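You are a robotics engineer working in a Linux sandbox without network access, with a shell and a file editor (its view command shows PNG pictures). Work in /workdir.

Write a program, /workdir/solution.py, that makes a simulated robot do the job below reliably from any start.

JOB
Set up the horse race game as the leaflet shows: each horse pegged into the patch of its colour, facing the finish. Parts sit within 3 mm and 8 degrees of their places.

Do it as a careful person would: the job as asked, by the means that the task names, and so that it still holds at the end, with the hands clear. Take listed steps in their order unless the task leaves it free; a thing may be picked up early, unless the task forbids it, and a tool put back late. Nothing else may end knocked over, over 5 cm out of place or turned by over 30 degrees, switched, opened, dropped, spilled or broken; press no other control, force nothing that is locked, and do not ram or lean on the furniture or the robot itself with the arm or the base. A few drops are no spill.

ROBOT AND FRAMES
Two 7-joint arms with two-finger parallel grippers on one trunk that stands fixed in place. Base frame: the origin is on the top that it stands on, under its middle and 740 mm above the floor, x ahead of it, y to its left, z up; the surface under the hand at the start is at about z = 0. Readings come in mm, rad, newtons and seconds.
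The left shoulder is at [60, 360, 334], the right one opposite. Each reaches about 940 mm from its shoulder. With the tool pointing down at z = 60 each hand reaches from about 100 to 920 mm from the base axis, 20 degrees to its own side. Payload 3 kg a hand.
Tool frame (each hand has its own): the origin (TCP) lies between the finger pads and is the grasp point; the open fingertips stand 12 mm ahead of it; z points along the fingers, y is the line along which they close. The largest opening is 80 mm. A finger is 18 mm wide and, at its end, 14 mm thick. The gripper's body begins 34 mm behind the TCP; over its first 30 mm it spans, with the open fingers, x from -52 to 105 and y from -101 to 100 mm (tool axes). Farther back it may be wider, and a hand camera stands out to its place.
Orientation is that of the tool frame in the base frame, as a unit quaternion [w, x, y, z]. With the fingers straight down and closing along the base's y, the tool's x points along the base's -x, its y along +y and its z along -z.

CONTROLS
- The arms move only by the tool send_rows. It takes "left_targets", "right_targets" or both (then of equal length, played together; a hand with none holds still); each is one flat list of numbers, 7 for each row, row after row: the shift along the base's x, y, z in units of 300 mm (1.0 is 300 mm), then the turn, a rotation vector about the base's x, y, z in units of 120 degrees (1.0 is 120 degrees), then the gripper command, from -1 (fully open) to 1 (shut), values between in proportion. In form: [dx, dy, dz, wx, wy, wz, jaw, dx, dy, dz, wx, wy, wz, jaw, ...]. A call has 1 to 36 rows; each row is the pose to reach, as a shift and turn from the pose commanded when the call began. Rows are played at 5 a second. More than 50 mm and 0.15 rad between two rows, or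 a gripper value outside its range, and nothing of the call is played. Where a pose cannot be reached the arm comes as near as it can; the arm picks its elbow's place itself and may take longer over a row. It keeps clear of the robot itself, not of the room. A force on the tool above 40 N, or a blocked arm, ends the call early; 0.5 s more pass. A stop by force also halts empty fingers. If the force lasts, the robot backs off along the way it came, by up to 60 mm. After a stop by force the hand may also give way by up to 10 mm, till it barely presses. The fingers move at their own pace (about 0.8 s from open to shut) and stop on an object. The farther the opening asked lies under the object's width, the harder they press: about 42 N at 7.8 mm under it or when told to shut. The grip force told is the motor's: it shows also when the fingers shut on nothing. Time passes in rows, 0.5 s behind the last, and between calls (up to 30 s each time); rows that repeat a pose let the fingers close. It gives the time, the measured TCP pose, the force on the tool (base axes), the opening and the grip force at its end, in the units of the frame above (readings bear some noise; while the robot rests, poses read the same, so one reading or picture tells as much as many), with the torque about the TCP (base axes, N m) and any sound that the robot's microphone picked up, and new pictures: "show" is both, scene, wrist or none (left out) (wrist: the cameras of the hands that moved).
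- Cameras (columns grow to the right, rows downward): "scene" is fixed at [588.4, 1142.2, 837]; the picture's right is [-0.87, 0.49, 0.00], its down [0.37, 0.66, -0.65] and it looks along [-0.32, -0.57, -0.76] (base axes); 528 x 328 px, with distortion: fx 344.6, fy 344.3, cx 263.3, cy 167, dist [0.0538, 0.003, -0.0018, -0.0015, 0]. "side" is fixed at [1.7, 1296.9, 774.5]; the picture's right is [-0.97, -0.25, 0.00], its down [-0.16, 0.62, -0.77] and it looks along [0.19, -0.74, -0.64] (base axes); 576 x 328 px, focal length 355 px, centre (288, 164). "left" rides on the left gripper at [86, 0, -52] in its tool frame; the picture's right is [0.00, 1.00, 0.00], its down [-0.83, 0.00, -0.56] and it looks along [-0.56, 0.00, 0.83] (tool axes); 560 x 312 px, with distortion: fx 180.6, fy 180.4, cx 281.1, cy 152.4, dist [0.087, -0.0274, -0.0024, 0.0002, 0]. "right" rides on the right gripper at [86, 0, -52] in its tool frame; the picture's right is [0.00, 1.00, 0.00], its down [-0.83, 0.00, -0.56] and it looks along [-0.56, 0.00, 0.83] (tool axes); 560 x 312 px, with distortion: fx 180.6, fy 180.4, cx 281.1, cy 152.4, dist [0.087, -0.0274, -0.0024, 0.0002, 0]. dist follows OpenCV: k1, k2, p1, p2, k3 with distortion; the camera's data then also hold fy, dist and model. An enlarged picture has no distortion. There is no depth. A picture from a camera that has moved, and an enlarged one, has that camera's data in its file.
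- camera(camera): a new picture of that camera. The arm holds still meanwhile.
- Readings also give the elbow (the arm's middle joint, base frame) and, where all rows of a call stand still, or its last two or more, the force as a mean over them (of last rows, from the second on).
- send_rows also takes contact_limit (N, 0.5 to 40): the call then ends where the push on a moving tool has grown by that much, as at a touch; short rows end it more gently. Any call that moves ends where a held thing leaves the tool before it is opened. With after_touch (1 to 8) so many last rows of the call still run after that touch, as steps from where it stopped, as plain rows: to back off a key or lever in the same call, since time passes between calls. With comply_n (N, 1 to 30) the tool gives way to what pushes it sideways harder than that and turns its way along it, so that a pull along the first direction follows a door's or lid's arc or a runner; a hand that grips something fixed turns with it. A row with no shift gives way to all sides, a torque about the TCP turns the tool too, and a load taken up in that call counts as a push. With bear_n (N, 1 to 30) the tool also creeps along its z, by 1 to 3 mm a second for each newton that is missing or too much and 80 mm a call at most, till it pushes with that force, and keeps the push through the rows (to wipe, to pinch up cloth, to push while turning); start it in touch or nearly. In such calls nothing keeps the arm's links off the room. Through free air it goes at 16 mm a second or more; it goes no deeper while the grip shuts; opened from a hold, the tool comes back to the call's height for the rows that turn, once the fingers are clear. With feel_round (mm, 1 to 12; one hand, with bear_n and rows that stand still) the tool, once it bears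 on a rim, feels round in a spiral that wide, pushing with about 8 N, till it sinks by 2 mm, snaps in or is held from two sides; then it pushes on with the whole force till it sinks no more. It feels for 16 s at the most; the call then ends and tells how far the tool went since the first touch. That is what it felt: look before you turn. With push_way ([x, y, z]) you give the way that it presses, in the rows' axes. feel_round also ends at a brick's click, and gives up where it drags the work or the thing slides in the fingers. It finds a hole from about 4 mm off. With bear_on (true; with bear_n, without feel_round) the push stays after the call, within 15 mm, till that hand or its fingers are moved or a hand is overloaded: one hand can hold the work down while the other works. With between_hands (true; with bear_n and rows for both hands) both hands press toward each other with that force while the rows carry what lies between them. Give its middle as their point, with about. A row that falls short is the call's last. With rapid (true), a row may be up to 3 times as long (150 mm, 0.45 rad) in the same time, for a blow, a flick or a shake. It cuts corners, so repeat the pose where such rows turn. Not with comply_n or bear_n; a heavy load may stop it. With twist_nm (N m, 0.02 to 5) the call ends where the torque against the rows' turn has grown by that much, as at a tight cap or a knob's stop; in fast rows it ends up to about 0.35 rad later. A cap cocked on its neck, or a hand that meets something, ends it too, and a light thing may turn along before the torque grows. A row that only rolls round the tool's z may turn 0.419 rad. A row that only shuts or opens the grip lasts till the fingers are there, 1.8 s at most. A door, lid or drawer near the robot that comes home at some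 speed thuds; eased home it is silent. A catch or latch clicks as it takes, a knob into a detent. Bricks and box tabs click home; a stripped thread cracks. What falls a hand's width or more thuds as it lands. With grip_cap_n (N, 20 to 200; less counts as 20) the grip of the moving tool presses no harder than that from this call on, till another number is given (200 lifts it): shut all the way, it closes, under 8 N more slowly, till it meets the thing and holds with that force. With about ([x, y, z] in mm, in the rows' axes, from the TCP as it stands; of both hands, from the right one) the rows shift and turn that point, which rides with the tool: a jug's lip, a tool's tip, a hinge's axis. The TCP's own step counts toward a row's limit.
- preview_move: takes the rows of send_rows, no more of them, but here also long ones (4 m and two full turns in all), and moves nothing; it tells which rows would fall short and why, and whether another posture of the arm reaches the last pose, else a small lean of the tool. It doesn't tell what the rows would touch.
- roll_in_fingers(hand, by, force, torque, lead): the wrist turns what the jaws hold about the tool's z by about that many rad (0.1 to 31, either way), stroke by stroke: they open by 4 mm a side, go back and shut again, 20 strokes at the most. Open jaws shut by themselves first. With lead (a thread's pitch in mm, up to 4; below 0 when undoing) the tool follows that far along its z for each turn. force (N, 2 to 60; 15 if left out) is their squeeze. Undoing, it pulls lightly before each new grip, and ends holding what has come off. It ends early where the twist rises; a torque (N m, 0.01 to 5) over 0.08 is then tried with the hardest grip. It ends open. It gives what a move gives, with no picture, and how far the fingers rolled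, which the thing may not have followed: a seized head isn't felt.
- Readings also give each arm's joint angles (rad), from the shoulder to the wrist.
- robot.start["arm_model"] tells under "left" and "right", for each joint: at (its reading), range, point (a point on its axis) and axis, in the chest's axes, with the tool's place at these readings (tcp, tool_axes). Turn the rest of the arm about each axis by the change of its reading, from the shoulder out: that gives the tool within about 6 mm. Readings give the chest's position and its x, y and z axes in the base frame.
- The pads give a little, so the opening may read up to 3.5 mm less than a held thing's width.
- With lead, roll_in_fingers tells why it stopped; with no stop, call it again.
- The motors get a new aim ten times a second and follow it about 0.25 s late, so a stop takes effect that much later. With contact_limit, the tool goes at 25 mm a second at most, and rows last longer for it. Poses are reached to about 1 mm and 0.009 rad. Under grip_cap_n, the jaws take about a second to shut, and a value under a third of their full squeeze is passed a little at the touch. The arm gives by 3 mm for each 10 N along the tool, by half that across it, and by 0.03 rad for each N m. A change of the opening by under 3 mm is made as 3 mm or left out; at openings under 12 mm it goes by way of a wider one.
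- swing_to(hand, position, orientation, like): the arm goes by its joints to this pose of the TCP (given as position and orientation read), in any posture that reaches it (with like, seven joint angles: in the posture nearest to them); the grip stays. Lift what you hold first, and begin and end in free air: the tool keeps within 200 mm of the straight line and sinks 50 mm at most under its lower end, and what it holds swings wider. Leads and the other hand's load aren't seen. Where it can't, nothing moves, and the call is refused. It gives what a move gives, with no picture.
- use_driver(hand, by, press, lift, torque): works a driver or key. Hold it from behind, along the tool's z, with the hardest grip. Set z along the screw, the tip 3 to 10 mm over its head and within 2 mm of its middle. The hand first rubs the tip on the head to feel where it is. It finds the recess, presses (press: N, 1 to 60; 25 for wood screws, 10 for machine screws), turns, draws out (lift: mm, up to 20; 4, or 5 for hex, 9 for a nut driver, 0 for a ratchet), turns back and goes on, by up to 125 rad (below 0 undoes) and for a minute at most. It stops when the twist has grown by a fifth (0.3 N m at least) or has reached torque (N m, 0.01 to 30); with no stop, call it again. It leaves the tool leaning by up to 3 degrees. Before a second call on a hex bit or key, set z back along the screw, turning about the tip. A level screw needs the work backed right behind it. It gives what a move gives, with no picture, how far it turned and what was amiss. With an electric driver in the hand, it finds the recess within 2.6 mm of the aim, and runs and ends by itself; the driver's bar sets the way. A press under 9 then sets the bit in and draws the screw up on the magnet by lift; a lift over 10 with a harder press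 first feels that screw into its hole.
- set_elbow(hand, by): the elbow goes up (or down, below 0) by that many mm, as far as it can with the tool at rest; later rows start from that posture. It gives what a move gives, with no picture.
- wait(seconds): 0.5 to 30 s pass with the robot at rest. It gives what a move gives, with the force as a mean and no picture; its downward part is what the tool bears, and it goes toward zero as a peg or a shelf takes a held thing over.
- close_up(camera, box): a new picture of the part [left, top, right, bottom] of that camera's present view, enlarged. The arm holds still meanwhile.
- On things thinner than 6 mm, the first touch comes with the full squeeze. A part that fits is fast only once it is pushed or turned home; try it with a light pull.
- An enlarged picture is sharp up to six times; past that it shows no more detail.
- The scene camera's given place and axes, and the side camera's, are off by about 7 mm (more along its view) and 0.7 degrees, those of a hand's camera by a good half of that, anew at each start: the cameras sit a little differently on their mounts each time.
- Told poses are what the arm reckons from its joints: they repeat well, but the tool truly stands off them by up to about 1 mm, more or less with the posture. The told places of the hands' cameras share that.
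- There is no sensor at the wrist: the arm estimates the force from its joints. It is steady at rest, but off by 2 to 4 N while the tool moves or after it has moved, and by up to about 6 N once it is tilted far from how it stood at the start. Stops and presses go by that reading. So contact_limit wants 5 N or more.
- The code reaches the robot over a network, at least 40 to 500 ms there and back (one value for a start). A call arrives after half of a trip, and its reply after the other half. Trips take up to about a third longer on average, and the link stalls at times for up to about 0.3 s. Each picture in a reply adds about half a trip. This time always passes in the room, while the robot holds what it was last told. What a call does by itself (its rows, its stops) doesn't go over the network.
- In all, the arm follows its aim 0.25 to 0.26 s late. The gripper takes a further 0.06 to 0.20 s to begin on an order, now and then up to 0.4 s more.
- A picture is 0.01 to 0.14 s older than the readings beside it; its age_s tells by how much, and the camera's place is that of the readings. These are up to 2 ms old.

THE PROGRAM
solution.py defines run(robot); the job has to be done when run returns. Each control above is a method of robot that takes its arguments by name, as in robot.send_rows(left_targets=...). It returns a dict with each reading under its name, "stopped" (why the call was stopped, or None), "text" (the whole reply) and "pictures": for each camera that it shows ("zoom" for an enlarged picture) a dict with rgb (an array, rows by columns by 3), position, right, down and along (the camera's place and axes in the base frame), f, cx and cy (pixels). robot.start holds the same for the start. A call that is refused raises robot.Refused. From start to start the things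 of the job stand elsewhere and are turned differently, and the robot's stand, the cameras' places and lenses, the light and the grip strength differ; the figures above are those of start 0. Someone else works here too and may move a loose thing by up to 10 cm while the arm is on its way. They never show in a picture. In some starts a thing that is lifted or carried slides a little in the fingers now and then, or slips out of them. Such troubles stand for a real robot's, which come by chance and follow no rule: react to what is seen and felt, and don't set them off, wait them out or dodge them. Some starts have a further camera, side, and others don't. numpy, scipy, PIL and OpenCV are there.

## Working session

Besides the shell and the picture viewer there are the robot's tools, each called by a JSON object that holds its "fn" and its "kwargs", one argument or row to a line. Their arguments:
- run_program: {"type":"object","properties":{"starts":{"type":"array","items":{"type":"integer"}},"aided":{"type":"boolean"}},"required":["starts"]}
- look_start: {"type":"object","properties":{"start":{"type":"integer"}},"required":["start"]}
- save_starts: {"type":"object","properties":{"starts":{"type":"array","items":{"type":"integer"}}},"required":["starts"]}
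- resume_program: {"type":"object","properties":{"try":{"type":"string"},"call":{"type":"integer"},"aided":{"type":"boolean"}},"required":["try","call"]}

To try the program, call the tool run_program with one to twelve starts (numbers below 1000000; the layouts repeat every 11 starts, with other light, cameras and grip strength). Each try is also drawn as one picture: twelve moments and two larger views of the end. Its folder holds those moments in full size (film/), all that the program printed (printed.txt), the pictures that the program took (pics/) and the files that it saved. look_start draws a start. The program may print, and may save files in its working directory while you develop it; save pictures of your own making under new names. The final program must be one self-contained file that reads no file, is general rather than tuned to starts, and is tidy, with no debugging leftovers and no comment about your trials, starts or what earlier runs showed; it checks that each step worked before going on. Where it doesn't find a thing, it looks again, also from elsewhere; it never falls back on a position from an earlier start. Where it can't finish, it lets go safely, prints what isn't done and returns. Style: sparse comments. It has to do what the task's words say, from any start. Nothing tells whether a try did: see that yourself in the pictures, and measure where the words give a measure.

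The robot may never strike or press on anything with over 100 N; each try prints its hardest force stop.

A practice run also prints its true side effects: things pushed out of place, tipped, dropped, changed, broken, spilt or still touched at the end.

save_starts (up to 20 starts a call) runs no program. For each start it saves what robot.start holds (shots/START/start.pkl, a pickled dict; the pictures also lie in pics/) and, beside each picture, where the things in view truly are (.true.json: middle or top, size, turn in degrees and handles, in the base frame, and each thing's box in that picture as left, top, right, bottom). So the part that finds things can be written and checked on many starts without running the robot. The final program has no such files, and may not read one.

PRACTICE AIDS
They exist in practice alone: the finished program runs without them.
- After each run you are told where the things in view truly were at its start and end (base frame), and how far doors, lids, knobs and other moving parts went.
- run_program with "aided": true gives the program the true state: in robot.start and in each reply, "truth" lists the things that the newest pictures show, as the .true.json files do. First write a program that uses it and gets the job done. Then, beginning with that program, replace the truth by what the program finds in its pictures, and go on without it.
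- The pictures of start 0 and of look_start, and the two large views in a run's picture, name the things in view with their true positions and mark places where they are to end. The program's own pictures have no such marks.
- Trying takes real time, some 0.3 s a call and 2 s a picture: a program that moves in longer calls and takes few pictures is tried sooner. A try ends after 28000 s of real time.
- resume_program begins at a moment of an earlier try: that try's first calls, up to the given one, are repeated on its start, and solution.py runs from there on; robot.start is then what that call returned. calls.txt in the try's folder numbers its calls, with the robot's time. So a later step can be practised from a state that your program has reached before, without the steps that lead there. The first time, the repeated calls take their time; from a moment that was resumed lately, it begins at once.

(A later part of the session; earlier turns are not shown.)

```bash
cd /workdir; cat src/e_motion.py src/f_cell.py
```

```text
# ---------------------------------------------------------------- moving an arm

JOINT_PACE = np.array([1, 1, 1, 1, .7, .7, .5])
TRANSIT_GAP = 14
CLUTTER = Box((-100, -2000, 0), (900, 2000, 40))


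class Halt(Exception):
    """A step did not work out."""


class Lost(Halt):
    """A part is nowhere to be seen."""


class Arm:
    def __init__(self, cell, side):
        self.cell, self.side = cell, side
        self.chain = Chain(cell.robot.start, side)
        self.lens = cell.robot.start["pictures"][side]
        self.cast, self.mount = colour_cast(self.lens["rgb"]), EYE
        self.load = self.hold = self.grasp = None
        self.opening, self.reluctance, self.barred, self.is_gauged = 80.0, 0, [], False
        self.read(cell.robot.start)
        self.rest = self.q

    @property
    def other(self):
        return next(arm for arm in self.cell.arms if arm is not self)

    @property
    def is_parked(self):
        return self.travel(self.rest) < .2

    def read(self, reply):
        rotation = Rotation.from_quat(np.roll(reply[self.side + "_orientation"], -1))
        self.T = pose(rotation.as_matrix(), reply[self.side + "_position"])
        self.q = np.array(reply[self.side + "_joint angles"], float)
        self.width = reply[self.side + "_grip_width"]
        if self.load:
            self.load.T = self.T @ self.hold

    def take(self, part, hold):
        self.load, self.hold, self.grasp, part.rivals = part, hold, hold, []

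    def held(self):
        return Hold(self.hold, self.width + 1, 0)

    def links(self, q=None):
        centres = self.chain.balls(self.chain.frames(self.q if q is None else q))[0]
        return [Ball(centre, radius) for centre, radius in zip(centres, BALLS[:, 4])]

    def hand(self, q=None):
        T = self.T if q is None else self.chain.frames(q)[0, 6]
        return [box.at(T) for box in PALM + fingers(self.width)]

    def body(self):
        return self.links() + self.hand()

    def berth(self, q=None):
        """The arm and the stand as the other arm has to pass them."""
        return STAND + [ball.grown(10) for ball in self.links(q)] + self.hand(q)

    def outline(self):
        points = hand_points(self.width, fine=False)
        return np.vstack([points, apply(self.hold, self.load.shape.hull)]) if self.load else points

    def gaps(self, q, points, *groups):
        """For each posture its least gap to the arm itself, to what the robot keeps off, and to each group of solids."""
        frames = self.chain.frames(q)
        balls, X, radii = self.chain.balls(frames), apply(frames[:, 6], points), BALLS[:, 4]
        own = [np.linalg.norm(X - balls[:, i, None], axis=-1) - radii[i] for i in range(WRIST - 1)]
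        own += [np.linalg.norm(balls[:, WRIST:] - balls[:, i, None], axis=-1) - radii[i] - radii[WRIST:] for i in range(ELBOW)]
        others = [[clearance(solids, X[:, :count]), clearance(solids, balls[:, UPPER_ARM:], 95) - radii[UPPER_ARM:]]
                  for solids, count in [(KEEP_OFF, HAND_COUNT)] + [(solids, None) for solids in groups]]
        return np.column_stack([np.hstack(gaps).min(1) for gaps in [own] + others])

    def room(self, q, points, solids):
        return self.gaps(q, points, solids).min(1)

    def is_free(self, q):
        """Which postures are well up in free air while the other arm rests."""
        return self.room(q, self.outline(), self.cell.solids(self.load) + self.other.berth(self.other.rest) + [CLUTTER]) > TRANSIT_GAP + 6

    def travel(self, q, start=None):
        return np.abs((q - (self.q if start is None else start)) * JOINT_PACE).max(-1)

    def nearest_posture(self, T, like):
        options = self.chain.postures(T[None])[0]
        distance = np.nan_to_num(np.linalg.norm(options - like, axis=1), nan=np.inf)
        return options[distance.argmin()] if distance.min() < 2 else None

    def moved(self, q, up=0, back=0):
        """The posture near q with the tool raised or drawn back, or None."""
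        return self.nearest_posture(shift(z=up) @ self.chain.frames(q)[0, 6] @ shift(z=-back), q)

    def folded(self, first, last):
        return np.array([first, -.45, 0, 2.35, 0, 1.24, last])

    def detours(self, goal):
        ends = [self.q, goal, (self.q + goal) / 2]
        raised = [self.moved(q, rise) for q in ends for rise in (45, 110, 200, 320)]
        facing = [heading(self.chain.frames(q)[0, 6, :3, 3] - self.chain.shoulder) for q in ends[:2]]
        folded = [self.folded(np.radians(a) * self.chain.signs[0], q[6]) for a in facing + [0] for q in ends[:2]]
        eased = [(a + b) / 2 for a, b in zip(ends, (folded[0], folded[3]))]
        return [q for q in raised + folded + eased if q is not None]

    def byways(self, goal):
        """Free postures scattered round both ends of a way and between them."""
        centres = np.repeat([self.q, goal, self.q, goal, (self.q + goal) / 2], 60, 0)
        spread = np.repeat([.12, .12, .35, .35, .5], 60)[:, None] / JOINT_PACE
        q = centres + spread * np.random.default_rng(0).normal(size=centres.shape)
        free = (self.chain.strain(q) < 6) & (self.chain.slack(q).min(1) > .1) & self.is_free(q)
        return [posture for group, keep in zip(np.split(q, 5), np.split(free, 5)) for posture in group[keep][:6]]

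    def route(self, goal, between, barred):
        """Those of the postures between through which the goal is reached in free air, or None."""
        groups, points = (self.cell.solids(self.load), self.other.berth(), [CLUTTER]), self.outline()
        nodes = [self.q, goal] + between
        tight = self.gaps(np.array(nodes[:2]), points, *groups) - 1.5
        if tight[1, :-1].min() < 0:
            return None

        def passable(i, j):
            if any(self.travel(nodes[i], a) + self.travel(nodes[j], b) < .1 for a, b in barred):
                return False
            q = np.linspace(nodes[i], nodes[j], int(self.travel(nodes[j], nodes[i]) / .025) + 3)
            need = np.minimum(*(tight[k] + 40 * self.travel(q, nodes[k])[:, None] for k in (0, 1)))
            return (self.gaps(q, points, *groups) >= np.minimum(need, TRANSIT_GAP)).all()

        queue, reached = [(0, 0, (0,))], set()
        while queue:
            _, cost, path = heapq.heappop(queue)
            last = path[-1]
            if last in reached or (last and not passable(path[-2], last)):
                continue
            if last == 1:
                return [nodes[i] for i in path[1:]]
            reached.add(last)
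            for i in set(range(len(nodes))) - reached:
                further = cost + .6 + self.travel(nodes[i], nodes[last])
                heapq.heappush(queue, (further + self.travel(nodes[i], goal), further, path + (i,)))
        return None

    def legs(self, start, end):
        """Splits a swing so that the tool keeps near the straight line in each leg."""
        track = self.chain.frames(np.linspace(start, end, 9))[:, 6, :3, 3]
        bow = np.linalg.norm(track - np.linspace(track[0], track[-1], 9), axis=1).max()
        if bow < 130 and track[:, 2].min() > min(track[0, 2], track[-1, 2]) - 30:
            return [end]
        return self.legs(start, (start + end) / 2) + self.legs((start + end) / 2, end)

    def trace(self, q):
        """Rows along the track that the tool takes in a swing."""
        track = self.chain.frames(np.linspace(self.q, q, 200))[:, 6]
        steps = np.array([untwist(step) for step in inv(track[:-1]) @ track[1:]])
        length = np.cumsum(np.maximum(np.linalg.norm(steps[:, :3], axis=1) / 36, np.linalg.norm(steps[:, 3:], axis=1) / .11))
        marks = np.linspace(0, length[-1], int(length[-1]) + 2)[1:37]
        return self.rows(track[1:][np.searchsorted(length, marks - 1e-9)])

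    def swing(self, q):
        """Goes to a posture by the joints, or by rows where the robot won't swing; False if it will do neither."""
        T = self.chain.frames(q)[0, 6]
        try:
            reply = self.cell.call("swing_to", hand=self.side, position=T[:3, 3].tolist(), like=q.tolist(),
                                   orientation=np.roll(Rotation.from_matrix(T[:3, :3]).as_quat(), 1).tolist())
        except self.cell.robot.Refused:
            rows = self.trace(q)
            if not self.reaches(rows):
                return False
            reply = self.cell.call("send_rows", **rows)
        self.check(reply)
        return True

    def follow(self, path):
        """Swings through postures till the arm has strayed from them; gives a stretch that was refused, if any."""
        for goal in path:
            start = self.q
            for q in self.legs(start, goal):
                if not self.swing(q):
                    return [(start, goal), (self.q, goal)]
                if self.travel(q) > .2:
                    return []
        return []

    def go(self, goal):
        """Brings the arm to a posture, or one with the same tool pose, through free air; False if there is no way."""
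        barred, T = [], self.chain.frames(goal)[0, 6]
        for _ in range(7):
            between = self.detours(goal)
            path = self.route(goal, between, barred) or self.route(goal, between + self.byways(goal), barred)
            if not path or len(barred) > 6:
                break
            barred += self.follow(path)
            if np.abs(apply(self.T, PALM_CORNERS) - apply(T, PALM_CORNERS)).max() < 8:
                return True
        return False

    def rows(self, poses):
        moves = (poses[:, :3, 3] - self.T[:3, 3]) / 300
        spins = Rotation.from_matrix(poses[:, :3, :3] @ self.T[:3, :3].T).as_rotvec() / np.radians(120)
        return {self.side + "_targets": np.c_[moves, spins, np.full(len(poses), 1 - self.opening / 40)].ravel().tolist()}

    def line(self, goals, step):
        poses = [self.T]
        for goal in goals:
            start, change = poses[-1], untwist(inv(poses[-1]) @ goal)
            count = int(max(np.linalg.norm(change[:3]) / step, np.linalg.norm(change[3:]) / .1)) + 1
            poses += [start @ twist(change * k / count) for k in range(1, count + 1)]
        return self.rows(np.array(poses[1:37]))

    def reaches(self, rows):
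        return "fall short" not in self.cell.robot.preview_move(**rows)["text"]

    def slide(self, *goals, step=25, **options):
        """Moves the tool in straight lines; True if it was stopped on the way."""
        reply = self.cell.call("send_rows", **self.line(goals, step), **options)
        self.check(reply, may_stop=True)
        return bool(reply["stopped"])

    def feel_down(self):
        """Bears down lightly and feels round for a hole."""
        rows = self.rows(np.array([self.T] * 2))
        self.check(self.cell.call("send_rows", **rows, bear_n=10, feel_round=3, push_way=[0, 0, -1]), may_stop=True)

    def rise(self, height):
        self.slide(shift(z=min(height, 12)) @ self.T, shift(z=height) @ self.T)

    def grip(self, opening):
        self.opening = float(opening)
        self.cell.call("send_rows", **{self.side + "_targets": [0] * 6 + [1 - self.opening / 40]})

    def check(self, reply, may_stop=False):
        if self.load and self.width < 3:
            part, self.load = self.load, None
            part.known = False
            raise Halt(f"the {part.name} slipped out")
        if reply["stopped"] and not may_stop:
            raise Halt(f"the {self.side} arm was stopped")

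    def choose_rest(self):
        """Folded, and turned as far outwards as the room allows."""
        outward = np.sign(self.chain.shoulder[1]) * self.chain.signs[0]
        options = np.array([self.folded(outward * a, -.8) for a in np.radians([-20, 0, 20, 45, 70, 90])])
        free = self.room(options, hand_points(80, fine=False), self.cell.bounds()) > 20
        self.rest = options[np.flatnonzero(free).max(initial=0)]

    def park(self):
        return self.is_parked or self.go(self.rest)

    def approach(self, q, up=0, back=0):
        """Goes to above or behind a posture, which is barred from then on if there is no way right up to it."""
        goal = self.moved(q, up, back)
        if goal is None or not self.go(goal) or not self.reaches(self.line(self.chain.frames(q)[:, 6], 25)):
            self.barred.append(q)
            raise Halt(f"the {self.side} arm has no way there")

    def free_postures(self, poses, before, things, robot):
        """For each tool pose the easiest posture that is clear there and at the pose before it, and its cost."""
        options, earlier = self.chain.postures(poses), self.chain.postures(before)
        strain, hand = np.maximum(self.chain.strain(options), self.chain.strain(earlier)), hand_points(20, fine=False)
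        strain[self.travel(options, earlier) > .7] = np.inf
        for barred in self.barred:
            strain[self.travel(options, barred) < .2] = np.inf
            strain[np.linalg.norm((poses - self.chain.frames(barred)[0, 6])[:, :3, 3], axis=1) < 80] += 2.5
        q, cost = options[:, 0].copy(), np.full(len(poses), np.inf)
        for choice in strain.argsort(1).T[[0, 3, 7, 12]]:
            rows = np.flatnonzero(strain[np.arange(len(poses)), choice] < np.minimum(cost, 14))
            if len(rows):
                there, above = options[rows, choice[rows]], earlier[rows, choice[rows]]
                gap = np.min([self.room(there, hand[:0], things), self.room(there, hand, robot), self.room(above, hand, things + robot)], 0)
                trial = strain[rows, choice[rows]] + 2 * crowding(gap * .4, 1.6)
                better = rows[trial < cost[rows]]
                q[better], cost[better] = options[better, choice[better]], trial[trial < cost[rows]]
        return q, cost

    def best_postures(self, poses):
        """For each tool pose the easiest posture and its cost."""
        q = self.chain.postures(poses)
        cost = self.chain.strain(q) + .35 * np.nan_to_num(self.travel(q))
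        return q[np.arange(len(q)), cost.argmin(1)], cost.min(1)

    def look(self, points, zoom=None):
        """A picture of the hand's camera that takes in these points."""
        d = apply(inv(self.T @ CAMERA @ self.mount), points)
        ray = d[:, :2] / np.maximum(d[:, 2:], 1)
        ray *= 1 + .06 * dot(ray, ray).clip(0, 1.5)[:, None]
        uv = ray * self.lens["f"] + [self.lens["cx"], self.lens["cy"]]
        view = View(self.cell.photograph(self.side, uv.min(0) - 4, uv.max(0) + 4, zoom), self.cast, self.mount)
        view.blockers = [box.at(view.tool) for box in PALM[:3] + fingers(self.width)] + self.links()[:WRIST] + self.other.body() + STAND
        return view


# ---------------------------------------------------------------- the table and what is on it

class Thing:
    def __init__(self, name, shape, colour):
        self.name, self.shape, self.colour = name, shape, colour
        self.T, self.known, self.rivals, self.not_at, self.doubts = None, False, [], [], 0
        self.colours = np.where(shape.colours == "own", colour, shape.colours)
        self.shades = sorted(set(self.colours) - {""})
        self.palette = np.where(self.colours == "", -1, np.searchsorted(self.shades, self.colours))

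    @property
    def centre(self):
        return apply(self.T, self.shape.centre)

    def solids(self):
        return [] if self.T is None else [box.at(self.T) for box in self.shape.boxes]


class Cell:
    def __init__(self, robot):
        self.robot = robot
        self.arms = [Arm(self, side) for side in ("left", "right")]
        self.board, self.leaflet = Thing("board", BOARD, "wood"), Thing("leaflet", LEAFLET, "wood")
        self.blocks = [Thing("block", shape, "wood") for shape in BLOCKS]
        self.parts = ([Thing(f"{colour} horse", HORSE, colour) for colour in PATCHES]
                      + [Thing("fence", FENCE, "white") for _ in range(4)] + [Thing("cup", CUP, "gold")]
                      + [Thing("post", POST, "red") for _ in range(2)] + [Thing("beam", BEAM, "red")])
        self.surveyed = False

    def call(self, control, **arguments):
        reply = getattr(self.robot, control)(**arguments)
        if "left_position" in reply:
            for arm in self.arms:
                arm.read(reply)
        return reply

    def bounds(self):
        """Room that the arms keep out of: the walls, the next game, and where nothing has been looked at yet."""
        wall = self.board.T[1, 3] + 1020 if self.board.known else max(510, self.robot.start["left_position"][1] + 140)
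        out = [Box((715, -2000, 0), (900, 2000, 1200)), Box((-500, wall, 0), (900, 2000, 1200))]
        if self.board.T is None:
            return out + [Box((-100, -2000, 0), (800, 2000, 280))]
        x, y = self.board.T[:2, 3]
        out += [Box((440, -2000, 0), (900, y - 620, 285)), Box((160, -2000, 0), (900, y - 620, 130)),
                Box((160, -2000, 0), (900, y - 470, 35))]
        if self.leaflet.T is None:
            out.append(Box((x + 140, y - 300, 0), (900, y + 300, 275)))
        return out if self.surveyed else out + [Box((-100, -2000, 0), (900, 2000, 115))]

    def floors(self):
        return [solid for thing in [self.board] + self.blocks for solid in thing.solids()]

    def fixtures(self):
        return self.bounds() + self.leaflet.solids()

    def part_solids(self, but=None):
        return [solid for part in self.parts if part is not but for solid in part.solids()]

    def solids(self, but=None):
        return [TABLE] + self.floors() + self.fixtures() + self.part_solids(but)

    def obstructions(self, part):
        return self.floors() + self.leaflet.solids()[:1] + self.part_solids(part)

    def holder(self, part):
        return next((arm for arm in self.arms if arm.load is part), None)

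    def sits_in(self, part, name, slot):
        return part.name == name and part.known and not self.holder(part) and part.shape.offset(part.T, self.board.T @ slot) < 3

    def is_seated(self, part):
        return any(self.sits_in(part, *step) for step in SLOTS)

    def is_filled(self, name, slot):
        return any(self.sits_in(part, name, slot) for part in self.parts)

    def unfilled(self):
        return [(name, slot) for name, slot in SLOTS if not self.is_filled(name, slot)]

    def stands_on(self, part, floor):
        return part.T is not None and not self.holder(part) and floor.solids()[0].distance(part.centre * [1, 1, 0]) < 2

    def move_floor(self, floor, T):
        """Sets the pose of the board or a block, and takes along what stands on it."""
        if floor.T is not None:
            T = max(T @ floor.shape.symmetries, key=lambda option: option[:3, 0] @ floor.T[:3, 0])
            for part in self.parts:
                if self.stands_on(part, floor):
                    part.T = T @ inv(floor.T) @ part.T
        floor.T, floor.known = T, True

    def photograph(self, camera, lo, hi, zoom=None):
        """The part lo to hi of a camera's view, in one enlargement or, at a given zoom, pieced together from several."""
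        full = np.array(self.robot.start["pictures"][camera]["rgb"].shape[1::-1], float)
        lo, hi = np.clip(lo, 0, full - 20), np.clip(hi, 20, full)
        size = full / max(zoom or 1, min(6, (full / (hi - lo)).min()))
        counts = np.ceil((hi - lo - size - 1) / (size - 8)).clip(0).astype(int) + 1
        starts = [np.linspace(a, b - s, n) if n > 1 else [np.clip((a + b - s) / 2, 0, f - s)]
                  for a, b, s, n, f in zip(lo, hi, size, counts, full)]
        tiles = [self.call("close_up", camera=camera, box=[*corner.tolist(), *(corner + size).tolist()])["pictures"]["zoom"]
                 for corner in lattice(*starts)]
        if len(tiles) == 1:
            return tiles[0]
        f = tiles[0]["f"]
        corners = np.array([(np.array([[0, 0], full - 1]) - [t["cx"], t["cy"]]) * f / t["f"] for t in tiles])
        grid = corners.reshape(*counts, 2, 2)
        origin = np.array([grid[0, :, 0, 0].max(), grid[:, 0, 0, 1].max()])
        extent = np.array([grid[-1, :, 1, 0].min(), grid[:, -1, 1, 1].min()]) - origin
        canvas = np.zeros((int(extent[1]), int(extent[0]), 4), np.float32)
        for tile, corner in zip(tiles, corners[:, 0] - origin):
            layer = np.dstack([tile["rgb"], np.ones(tile["rgb"].shape[:2])]).astype(np.float32)
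            layer = cv2.warpAffine(layer, np.c_[np.eye(2) * f / tile["f"], corner], canvas.shape[1::-1])
            shared, filled = (layer[..., 3] > .999) & (canvas[..., 3] > .999), layer[..., 3] > .999
            if shared.sum() > 200:
                layer[..., :3] *= np.median((canvas[shared, :3] + 1) / (layer[shared, :3] + 1), 0)
            canvas[filled] = layer[filled]
        canvas = canvas[..., :3].clip(0, 255).astype(np.uint8)
        return dict(tiles[0], rgb=canvas, cx=-origin[0], cy=-origin[1])
```

```bash
cd /workdir; cat src/h_planning.py src/i_survey.py
```

```text
# ---------------------------------------------------------------- choosing grips

# A hold is the part's pose in the tool frame; a station is where and how an arm takes or leaves the part.
Hold = namedtuple("Hold", "T width cost")
Station = namedtuple("Station", "cost arm hold T q opening closing")
Meeting = namedtuple("Meeting", "giver giving taker taking hold T")
RISE, BACK_OFF, HANDOVER_COST = 60, 55, 5
AJAR = 15

# Closing axis, middle of the gripped spot, width there and a cost.
GRIP_SPOTS = {
    HORSE: [(s * axis, *rest) for s in (1, -1) for axis, *rest in (
        (Y_AXIS, (0, 0, 22), 10, 0), (Y_AXIS, (-10, 0, 23), 10, .5), (Y_AXIS, (10, 0, 24), 10, .4), (Y_AXIS, (17, 0, 31), 10, 1.5),
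        (X_AXIS, (0, 0, 22), 62, 1.5), (X_AXIS, (0, 0, -1), 50, .5), (Z_AXIS, (-3, 0, 15), 30.5, 1.5))],
    FENCE: [(Y_AXIS, (x, 0, z), width, cost + (z - 19) / 20) for z in (19, 25)
            for x, width, cost in ((0, 10, .1), (-24, 8, 0), (24, 8, 0), (-48, 10, 1.5), (48, 10, 1.5))]
    + [(Z_AXIS, (0, 0, 15), 30, .5), (Z_AXIS, (-30, 0, 18.5), 20, .3), (Z_AXIS, (30, 0, 18.5), 20, .3)],
    CUP: [(Y_AXIS, (0, 0, 32), 25.6, 0), (Y_AXIS, (0, 0, 2), 22, .5)],
    POST: [(Y_AXIS, (0, 0, z), 14, cost) for z, cost in ((18, .5), (32, .2), (46, 0), (57, 0), (67, .3))],
    BEAM: [(axis, (x, 0, z), width, abs(x) / 100) for axis, z, width in ((Y_AXIS, 14, 16), (Z_AXIS, 13, 26))
           for x in (-75, -55, -30, 0, 30, 55, 75)]}
# Roll and yaw by which the hand may be askew to the part, from square on to bold.
SKEWS = [[(0, 0)], list(lattice((0, -4, 4, -8, 8), (0,))), list(lattice((0, -8, 8, -16, 16), (0, -15, 15, -30, 30)))]


@functools.cache
def holds_of(shape):
    holds = []
    for axis, centre, width, cost in GRIP_SPOTS[shape]:
        tools = np.array([frame(axis, np.roll(np.abs(axis), 1), centre) @ turn("y", a) @ shift(z=-depth)
                          for a, depth in lattice(np.arange(0, 360, 15), (0, 4.5, 8.5) + (13,) * bool(axis[2]))])
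        X = apply(inv(tools), shape.skin[::3])
        free = np.minimum(clearance(PALM, X, 5) - 3.5, clearance(fingers(width + 1), X, 1)).min(1) > 0
        holds += [Hold(inv(T), width, cost + (np.linalg.norm(T[:3, 3] - centre) / 8) ** 2) for T in tools[free]]
    return holds


def is_watchable(shape, hold):
    """Whether the hand's camera has an end of the held part in view."""
    d = apply(inv(CAMERA) @ hold, np.array([(x, 0, shape.hi[2]) for x in (shape.lo[0], shape.hi[0])]))
    return shape is not BEAM or (np.abs(d[:, 1]) < .72 * d[:, 2]).any()


def crowding(gap, least):
    return np.where(gap < least, np.inf, 2 * (1 - np.minimum(gap, 9) / 9) ** 2)


def hand_cost(cell, part, tools, opening):
    """A cost for each tool pose that grows as the hand nears anything but the part."""
    X = apply(tools, hand_points(opening))
    others = [apply(other.T, other.shape.hull) for other in cell.parts if other is not part and other.T is not None]
    others = np.vstack(others + [np.zeros((0, 3))])
    others = others[np.linalg.norm(others - tools[:, :3, 3].mean(0), axis=1) < 240]
    return (crowding(clearance([TABLE] + cell.floors(), X, 9).min(1), 1.2) / 2 + crowding(clearance(cell.fixtures(), X, 9).min(1), 1.5)
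            + crowding(clearance(PALM + fingers(opening), apply(inv(tools), others), 9).min(1, initial=9), 1.5))


def askew(tools, pivots, roll, yaw):
    turns = Rotation.from_rotvec(np.radians(yaw) * Z_AXIS) * Rotation.from_rotvec(np.radians(roll) * unit(np.cross(tools[:, :3, 1], Z_AXIS)))
    out = tools.copy()
    out[:, :3, :3], out[:, :3, 3] = turns.as_matrix() @ tools[:, :3, :3], pivots + turns.apply(tools[:, :3, 3] - pivots)
    return out


def approaches(cell, part, T, holds, skews, placing):
    """The free tool poses from above for the part at T: rows of cost, hold number, pose and opening."""
    square = T @ part.shape.symmetries[:, None] @ inv(np.array([hold.T for hold in holds]))
    slant = np.abs(square[..., 2, 1])
    turns, which = np.nonzero((square[..., 2, 2] < -.45) & (slant < np.clip(slant.min(0) + .05, .2, .2 if placing else .72)))
    square, found = square[turns, which], []
    widths = np.array([hold.width for hold in holds])[which]
    for roll, yaw in skews if len(square) else ():
        tools = askew(square, (T if placing else square)[..., :3, 3], roll, yaw)
        cost = abs(roll) / (3 if placing else 5) + abs(yaw) / 8 + 3 * (1 + tools[:, 2, 2]) + placing * 10 * (tools[:, 2, 2] + .68).clip(0)
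        cost += 8 * (np.abs(square[:, 2, 1]) - .2).clip(0)
        wanted = apply(tools, hand_points(10, fine=False))[..., 2].min(1) > 1
        for width, (spare, price) in itertools.product(set(widths), ((7, 0),) if placing else ((14, 0), (7, .8))):
            rows, opening = np.flatnonzero(wanted & (widths == width)), min(80, width + spare + .6 * abs(yaw) + .3 * abs(roll) * (not placing))
            if len(rows) and (roll or yaw) and not placing:
                rows = rows[clearance(PALM + fingers(opening), apply(inv(tools[rows]) @ T, part.shape.skin[::5]), 3).min(1) > 2]
            for i, near in zip(rows, hand_cost(cell, part, tools[rows], opening)) if len(rows) else ():
                wanted[i] = near > .8
                if near < np.inf:
                    found.append((cost[i] + near + price, which[i], tools[i], opening))
    return found


def stations(cell, part, found, holds, arms, closing=EYE):
    """For each arm and hold the best of the approaches, the cheapest first. Closing is a move that has to follow."""
    best, tools = {}, np.array([row[2] for row in found])
    for arm in arms if found else ():
        q, strain = arm.free_postures(closing @ tools, shift(z=RISE) @ tools, cell.solids(part), arm.other.berth(arm.other.rest))
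        totals = strain + arm.reluctance + [row[0] + HANDOVER_COST * (closing is not EYE) for row in found]
        for i in np.argsort(totals)[:np.isfinite(totals).sum()]:
            _, number, tool, opening = found[i]
            best.setdefault((arm, number), Station(totals[i], arm, holds[number], tool, q[i], opening, closing))
    return sorted(best.values(), key=lambda station: station.cost + station.hold.cost)


def takings(cell, part, holds, boldness):
    pegged = clearance(cell.floors(), apply(part.T, part.shape.hull)).min() < -5
    skews = SKEWS[min(boldness, 2 - pegged) * (not part.shape.is_round)]
    return stations(cell, part, approaches(cell, part, part.T, holds, skews, False), holds, cell.arms)


def hinged_leavings(cell, fence, goal, holds, arms, end):
    """Ways to set a fence ajar, with the peg at one end in its hole, and then to push its other end home."""
    reach = end * PEG_REACH[FENCE]
    yaw = end * AJAR * np.sign((inv(cell.board.T) @ goal)[1, 3])
    T = goal @ shift(reach) @ turn("z", yaw) @ shift(z=3) @ turn("y", end * 4.2) @ shift(-reach)
    if clearance(cell.part_solids(fence), apply(T, FENCE.hull)).min() < 3:
        return []
    free, home = (apply(place, np.array([-1.1 * reach, 0, 25])) * [1, 1, 0] for place in (T, goal))
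    closing = shift(*home) @ turn("z", yaw / 2) @ shift(*-free)
    found = [(cost, number, tool, opening) for cost, number, tool, opening in approaches(cell, fence, T, holds, SKEWS[0], True)
             if np.linalg.norm((tool[:3, 3] - free)[:2]) < 9 and hand_cost(cell, fence, closing @ tool[None], opening + 6) < np.inf]
    return stations(cell, fence, found, holds, arms, closing)


def leavings(cell, part, goal, holds, arms, boldness):
    skews = SKEWS[min(boldness, 1) * (not part.shape.is_round)]
    found = stations(cell, part, approaches(cell, part, goal, holds, skews, True), holds, arms)
    if part.shape is FENCE and boldness and not any(station.cost < HANDOVER_COST + 2 for station in found):
        found += [station for end in (1, -1) for station in hinged_leavings(cell, part, goal, holds, arms, end)]
    return sorted(found, key=lambda station: station.cost + station.hold.cost)


def sharing_costs(shape, first, seconds):
    """How well each second hold goes with the first: costs, and the second's tool pose in the first's frame."""
    tools = first.T @ shape.symmetries[::1 + shape.is_round, None] @ inv(np.array([hold.T for hold in seconds]))
    mine, gap = PALM + fingers(first.width + 10), np.zeros(tools.shape[:2])
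    apart = np.linalg.norm(tools[..., :3, 3] - 150 * tools[..., :3, 2] + 150 * Z_AXIS, axis=-1) > 150
    for width in {hold.width for hold in seconds}:
        rows = np.array([hold.width == width for hold in seconds]) & apart
        gap[rows] = clearance(mine, apply(tools[rows], hand_points(width + 14, fine=False)), 15).min(1, initial=15)
    cost = 1.5 * crowding(gap * .6, 2.5) + .6 * np.abs(tools[..., 2, 2] + .2)
    return cost.min(0), tools[cost.argmin(0), np.arange(len(seconds))]


def meeting(cell, part, giver, first, second, relative):
    """Postures in which the giver, with the first hold, can pass the part on, or None."""
    taker = giver.other
    sweeps = [relative @ shift(z=-back) for back in (0, 15, 35)] + [shift(z=back) @ relative for back in (15, 35)]
    if clearance(PALM + fingers(first.width + 10), apply(np.array(sweeps), hand_points(second.width + 14))).min() < 3.5:
        return None
    wrists = np.array([-200 * Z_AXIS, apply(relative, -200 * Z_AXIS)])
    across = unit(wrists[1] - wrists[0]) * np.sign(taker.chain.shoulder[1])
    middle = relative[:3, 3] / 2
    up = wrists.mean(0) - middle + [1, .1, 0]
    local = inv(frame(across, unit(up - (up @ across) * across), middle))
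    board = cell.board.T[1, 3]
    places = lattice((300, 390, 480), np.linspace(0, .8 * board, 2 + int(abs(board) / 150)), (190, 260, 340), (-35, 0, 35), (0, 35, 70))
    tools = np.array([shift(x, y, z) @ turn("z", yaw) @ turn("y", -pitch) @ local for x, y, z, yaw, pitch in places])
    solids = cell.solids(part)
    giving, cost = giver.free_postures(tools, tools @ shift(z=-BACK_OFF), solids, [])
    taking, strain = taker.free_postures(tools @ relative, tools @ relative @ shift(z=-BACK_OFF), solids, [])
    cost = .5 * (cost + strain) + (places[:, 2] - 190) / 200 + np.abs(places[:, 1] - board) / 500
    laden = np.vstack([hand_points(first.width + 10, fine=False), apply(first.T, part.shape.hull)])
    for i in np.argsort(cost)[:min(40, np.isfinite(cost).sum())]:
        sides = (giver, giving[i], laden, taking[i]), (taker, taking[i], hand_points(second.width + 14, fine=False), giving[i])
        if all(arm.room(q, points, solids + STAND + arm.other.links(opposite)[:WRIST + 2])[0] > 22 for arm, q, points, opposite in sides):
            return Meeting(giver, giving[i], taker, taking[i], second, relative)
    return None


def relays(cell, part, starts, ends):
    """Ways from a start to an end by one or two hand-overs: their costs, ends and hand-overs, the cheapest first."""
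    shape, holds, ways = part.shape, holds_of(part.shape), []
    for start in starts[:30]:
        others = [end for end in ends if end.arm is not start.arm][:60]
        for end, cost, relative in zip(others, *sharing_costs(shape, start.hold, [end.hold for end in others])) if others else ():
            ways.append((HANDOVER_COST + cost + end.hold.cost, start, end, [(start.arm, start.hold, end.hold, relative)]))
    if min((way[0] + way[1].cost + way[2].cost for way in ways), default=np.inf) > 3.2 * HANDOVER_COST:
        prices = np.array([hold.cost for hold in holds])
        for arm in cell.arms:
            firsts, lasts = ([(s, *sharing_costs(shape, s.hold, holds)) for s in [s for s in side if s.arm is arm][:10]] for side in (starts, ends))
            for (start, there, outward), (end, back, inward) in itertools.product(firsts, lasts):
                i = np.argmin(there + back + prices)
                steps = [(arm, start.hold, holds[i], outward[i]), (arm.other, holds[i], end.hold, inv(inward[i]))]
                ways.append((2 * HANDOVER_COST + there[i] + back[i] + prices[i] + end.hold.cost, start, end, steps))
    ways = [(cost + start.cost + start.hold.cost + end.cost, start, end, steps) for cost, start, end, steps in ways]
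    return sorted((way for way in ways if way[0] < np.inf), key=lambda way: way[0])


def plan(cell, part, goal):
    """The cheapest way to bring the part to its goal: its cost and the stations and meetings on it, none if there is no way."""
    holds, holder, best = holds_of(part.shape), cell.holder(part), (np.inf, [])
    for boldness, enough in enumerate((7, 30, 0)):
        if holder:
            starts = [Station(0, holder, holder.held(), None, None, None, None)]
            ends = leavings(cell, part, goal, [starts[0].hold], [holder], boldness)
        else:
            starts, ends = takings(cell, part, holds, boldness), []
        if not ends or ends[0].cost > 2 * HANDOVER_COST:
            ends += leavings(cell, part, goal, [hold for hold in holds if is_watchable(part.shape, hold.T)], cell.arms, boldness)
        direct = [(start.cost + start.hold.cost + end.cost, [start, end]) for start in starts for end in ends
                  if start.arm is end.arm and start.hold is end.hold]
        best = min(direct + [best], key=lambda way: way[0])
        for cost, start, end, steps in relays(cell, part, starts, ends)[:12] if boldness and best[0] > 2 * HANDOVER_COST else ():
            meetings = [meeting(cell, part, *step) for step in steps] if cost < best[0] else [None]
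            if all(meetings):
                best = cost, [start, *meetings, end]
        if best[0] < enough:
            break
    return best


# ---------------------------------------------------------------- looking round

Outlook = namedtuple("Outlook", "arm q cost shown")
SURE, BORNE_OUT, OUTLOOK_HEIGHT = .6, .42, 325


def outlooks(cell, spots, earlier):
    """Postures high over the table, each with the spots that it shows well and from a side not yet taken."""
    lo, hi = spots.min(0), spots.max(0)
    more = max(0, 200 - (hi[1] - lo[1]) / 2)
    poses = np.array([shift(x, y, OUTLOOK_HEIGHT) @ turn("z", bearing) @ DOWNWARD @ turn("y", tilt) for x, y, bearing, tilt in
                      lattice((200, 330, 460), span(lo[1] - more, hi[1] + more, 130), np.arange(0, 360, 45), (0, -14))])
    taken, found = [unit(view.eye - spots) * view.shows(spots)[:, None] for view in earlier], []
    for arm in cell.arms:
        q, cost = arm.best_postures(poses)
        easy = np.flatnonzero(cost < 4)
        for i in easy[arm.is_free(q[easy])] if len(easy) else ():
            camera = poses[i] @ CAMERA
            d, ray = apply(inv(camera), spots), camera[:3, 3] - spots
            shown = (np.abs(d[:, 0]) < .98 * d[:, 2]) & (d[:, 1] > -.66 * d[:, 2]) & (d[:, 1] < .12 * d[:, 2]) & (dot(ray, ray) < 580 ** 2)
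            for side in taken:
                shown &= dot(side, unit(ray)) < .9
            shown[shown] = ~hidden(STAND + cell.leaflet.solids()[:1], spots[shown], camera[:3, 3])
            found.append(Outlook(arm, q[i], cost[i] + arm.reluctance, shown))
    return found


def tour(cell, spots, earlier=(), most=7):
    """Pictures from above that together show the spots."""
    options, wanted, views = outlooks(cell, spots, earlier), np.ones(len(spots), bool), []
    while options and len(views) < most:
        options.sort(key=lambda option: (option.shown & wanted).sum() / (8 + option.cost - option.arm.other.is_parked))
        arm, q, _, shown = options.pop()
        new = spots[shown & wanted]
        if len(new) <= len(spots) / 150:
            break
        if arm.other.park() and arm.go(q):
            views.append(arm.look(np.vstack(new[:, None] + lattice((-45, 45), (-45, 45), (-15, 40))), 3))
            wanted &= ~(shown & views[-1].shows(spots))
    return views


def spots_round(cell, centre, reach):
    """Places on the table, within reach of a centre along x and y, where a part may be."""
    lo, hi = np.maximum(centre[:2] - reach, [20, -2000]), np.minimum(centre[:2] + reach, [630, 2000])
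    spots = lattice(span(lo[0], hi[0], 25), span(lo[1], hi[1], 25), (15,))
    return spots[(clearance(STAND, spots) > 20) & (clearance(cell.leaflet.solids(), spots) > 13)]


def table_spots(cell):
    return spots_round(cell, cell.board.centre + [0, 20, 0], np.array([400, 490]))


def glimpse_board(cell):
    """The likeliest pose of the board by the fixed cameras."""
    best = Find(0, None)
    for camera in sorted({"scene", "side"} & set(cell.robot.start["pictures"])):
        if best.score < SURE + .15:
            picture = cell.photograph(camera, np.zeros(2), np.full(2, 1000.))
            view = View(picture, colour_cast(picture["rgb"]), blockers=STAND + [solid for arm in cell.arms for solid in arm.body()])
            best = max([best] + search(cell.board, [Plan(view, (0, -900), (750, 900), 4)], spots=4), key=lambda find: find.score)
    return best


def find_board(cell):
    """Finds the board with a hand's camera, first near where it is thought to be."""
    views = []
    for reach, most in ((170, 1), (260, 3), (600, 5)):
        centre = cell.board.centre
        views += tour(cell, spots_round(cell, centre, reach), views, most)
        plans = [Plan(view, (0, centre[1] - reach - 200), (750, centre[1] + reach + 200), 4) for view in views]
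        finds = search(cell.board, plans, blockers=cell.part_solids(), spots=4)
        if finds and finds[0].score > SURE:
            cell.move_floor(cell.board, finds[0].T)
            return views
    raise Halt("the board was not found")


def tool_pose_to_see(target, distance, elevation, bearing):
    """The tool pose that has the target a little above the middle of the picture."""
    return (shift(*target) @ turn("z", bearing) @ turn("y", elevation) @ shift(-distance)
            @ turn("y", -52) @ DOWNWARD @ shift(*-CAMERA[:3, 3]))


def align_camera(arm, count, give):
    """Learns how the hand's camera sits from pictures of the board, taken from several sides."""
    cell, views, taken = arm.cell, [], []
    near = np.clip(apply(inv(cell.board.T), arm.chain.shoulder)[0], -70, 70)
    distances, elevations, bearings = lattice((230, 290, 380), (38, 50, 65, 80), np.arange(0, 360, 20)).T
    arm.other.park()
    for along, across in ((1, 0), (.2, 0), (1, 30), (.6, -30))[:count]:
        target = apply(cell.board.T, np.array([near * along, across, 0]))
        q, cost = arm.best_postures(np.array([tool_pose_to_see(target, *way) for way in zip(distances, elevations, bearings)]))
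        cost += 2 * (distances > 300) + 1.5 * (elevations < 45) + sum(3 * np.cos(np.radians(bearings - old)).clip(0) ** 2 for old in taken)
        for i in np.argsort(cost)[:25]:
            if cost[i] < 10 and arm.is_free(q[i])[0] and arm.go(q[i]):
                taken.append(bearings[i])
                views.append(arm.look(target + lattice((-1, 1), (-1, 1), (0,)) * distances[i] / 4))
                break
    result = calibrate(views, cell.board.T, give)
    if result:
        arm.mount, cell.board.T = result
    return bool(result)


def is_doubtful(thing, plans, blockers):
    """Whether the pictures show the place of a thing well, but not the thing."""
    if max(plan.worth(thing.centre, thing.shape.size / 3) for plan in plans) < .6:
        return False
    find = judge(thing, thing.T, plans, blockers)
    return find.score < SURE - .1 or thing.shape.offset(find.T, thing.T) > 6


def check_seat(cell, part, seat, views):
    """Whether the pictures show the part down in this seat or standing on its rims; if so, its pose is noted."""
    shape, reach, blockers = part.shape, PEG_REACH[part.shape], cell.obstructions(part)
    shares = [view.shows(apply(seat, shape.skin[::20]), blockers).mean() for view in views]
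    views = [view for view, share in zip(views, shares) if share > max(.15, .7 * max(shares))]
    leans = [shift(z=PEG / 2) @ turn("y", np.degrees(np.arcsin(side * PEG / (2 * reach)))) for side in (1, -1) if reach]
    fits = [refine(shape, seat @ guess, views, (2, 2, 1, .5, .5, 1), seat, blockers=blockers) for guess in [EYE, shift(z=PEG)] + leans]
    T, support = max(fits, key=lambda fit: fit[1])
    if fits[0][1] > max(BORNE_OUT, support - .06) and shape.offset(fits[0][0], seat) < 4 + shape.size / 100:
        part.T = seat
    elif support > BORNE_OUT + .1:
        part.T = T
    else:
        return False
    part.rivals = []
    return True


def find_fixtures(cell, views):
    x, y = cell.board.centre[:2]
    if cell.leaflet.T is None:
        finds = search(cell.leaflet, [Plan(view, (x + 140, y - 400), (720, y + 400), 4) for view in views], spots=3)
        cell.leaflet.T = finds[0].T if finds and finds[0].score > .45 else None
    sheet = cell.leaflet.solids()[:1]
    blockers = sheet + cell.part_solids()
    plans = [Plan(view, (-60, y - 520), (720, y + 600), 4, sheet, [cell.board]) for view in views]
    for block in cell.blocks:
        if not block.known or is_doubtful(block, plans, blockers):
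            finds = search(block, plans, blockers=blockers, spots=3)
            if finds and finds[0].score > .45:
                cell.move_floor(block, finds[0].T)


def unclaimed(part, finds, known):
    """Those finds that are not some known part, with less credit for unlikely ones, the best first."""
    taken, kept = [solid for other in known for solid in other.solids()], []
    for score, T in finds:
        refuted = any(np.linalg.norm(apply(T, part.shape.centre) - spot) < 15 for spot in part.not_at)
        on_rims = T[2, 2] > .99 and T[2, 3] > BLOCK_HEIGHT + PEG / 2
        if (clearance(taken, apply(T, part.shape.hull)) < 0).mean() < .1:
            kept.append(Find(score - .2 * refuted - .04 * on_rims, T))
    return ranked(kept)


def tumbled_finds(part, seeds, plans, floors, blockers):
    poses = [find.T for seed in distinct(part.shape, seeds, part.shape.size, 2)
             for find in tumble(part, apply(seed.T, part.shape.centre), plans, floors)]
    return [Find(score - .1, T) for score, T in (judge(part, T, plans, blockers, 12) for T in poses)]


def take_stock(cell, views):
    """Checks what is known against the pictures, and searches them for whatever is missing."""
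    find_fixtures(cell, views)
    y, floors, sheet = cell.board.centre[1], cell.floors(), cell.leaflet.solids()[:1]
    known, searched = [cell.board], {}
    plans = [Plan(view, (-60, y - 560), (720, y + 620), 2, sheet, known) for view in views]
    for part in cell.parts:
        if part.known and not cell.holder(part) and not cell.is_seated(part):
            part.known = not is_doubtful(part, plans, floors + sheet)
    for name, slot in cell.unfilled() if cell.surveyed else ():
        lost = [part for part in cell.parts if part.name == name and not part.known]
        if lost and not any(part.known and part.shape.offset(part.T, cell.board.T @ slot) < 15 for part in cell.parts):
            lost[0].known = check_seat(cell, lost[0], cell.board.T @ slot, views)
    known += [part for part in cell.parts if part.known]
    for part in [part for part in cell.parts[::-1] if not part.known]:
        if part.name not in searched:
            spots = {FENCE: 20, POST: 8}.get(part.shape, 10 if part.colour == "black" else 4)
            searched[part.name] = search(part, plans, floors, floors + sheet, spots)
        finds = unclaimed(part, searched[part.name], known[1:])
        if cell.surveyed and finds and finds[0].score < .9:
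            finds = ranked(finds + unclaimed(part, tumbled_finds(part, finds, plans, floors, floors + sheet), known[1:]))
        if finds and finds[0].score > SURE:
            near = [find for find in finds if find.score > finds[0].score - .15 and part.shape.offset(find.T, finds[0].T) < 70]
            part.T, *part.rivals = [find.T for find in distinct(part.shape, near, 6, 4)]
            part.known = True
            known.append(part)


def hunt(cell, part, views=()):
    """Looks for a part, first from two sides round its last place, then all over the table and from other sides."""
    last, rounds = part.T, [[table_spots(cell)]] * 2
    if last is not None:
        rounds.insert(0, [spots_round(cell, part.centre, reach) for reach in (125, 90)])
    part.T, part.known = None, False
    for regions in rounds:
        for spots in regions:
            views = [*tour(cell, spots, views), *views]
        take_stock(cell, views)
        if part.known:
            return
        if last is not None:
            part.not_at.append(apply(last, part.shape.centre))
    raise Lost(f"the {part.name} was not found")


def get_ready(cell):
    """Finds the board, learns the hands' cameras and surveys the table."""
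    glimpse = glimpse_board(cell)
    for arm in cell.arms:
        if arm.T[2, 3] < OUTLOOK_HEIGHT:
            arm.rise(OUTLOOK_HEIGHT + 10 - arm.T[2, 3])
    for arm in cell.arms:
        arm.choose_rest()
        arm.park()
    if glimpse.score < SURE:
        glimpse = max(glimpse, glimpse_board(cell), key=lambda find: find.score)
    if glimpse.T is None:
        raise Halt("the board was not found")
    cell.board.T = glimpse.T
    for _ in range(3):
        find_board(cell)
        for arm in cell.arms:
            arm.choose_rest()
        near, far = sorted(cell.arms, key=lambda arm: abs(arm.chain.shoulder[1] - cell.board.centre[1]))
        if align_camera(near, 4, 30):
            break
    else:
        raise Halt("the board could not be measured")
    far.reluctance = 0 if align_camera(far, 3, .5) else 4
    views = []
    for _ in range(2):
        if cell.leaflet.T is None or not all(thing.known for thing in cell.blocks + cell.parts):
            views += tour(cell, table_spots(cell), views)
            take_stock(cell, views)
    cell.surveyed = True
```

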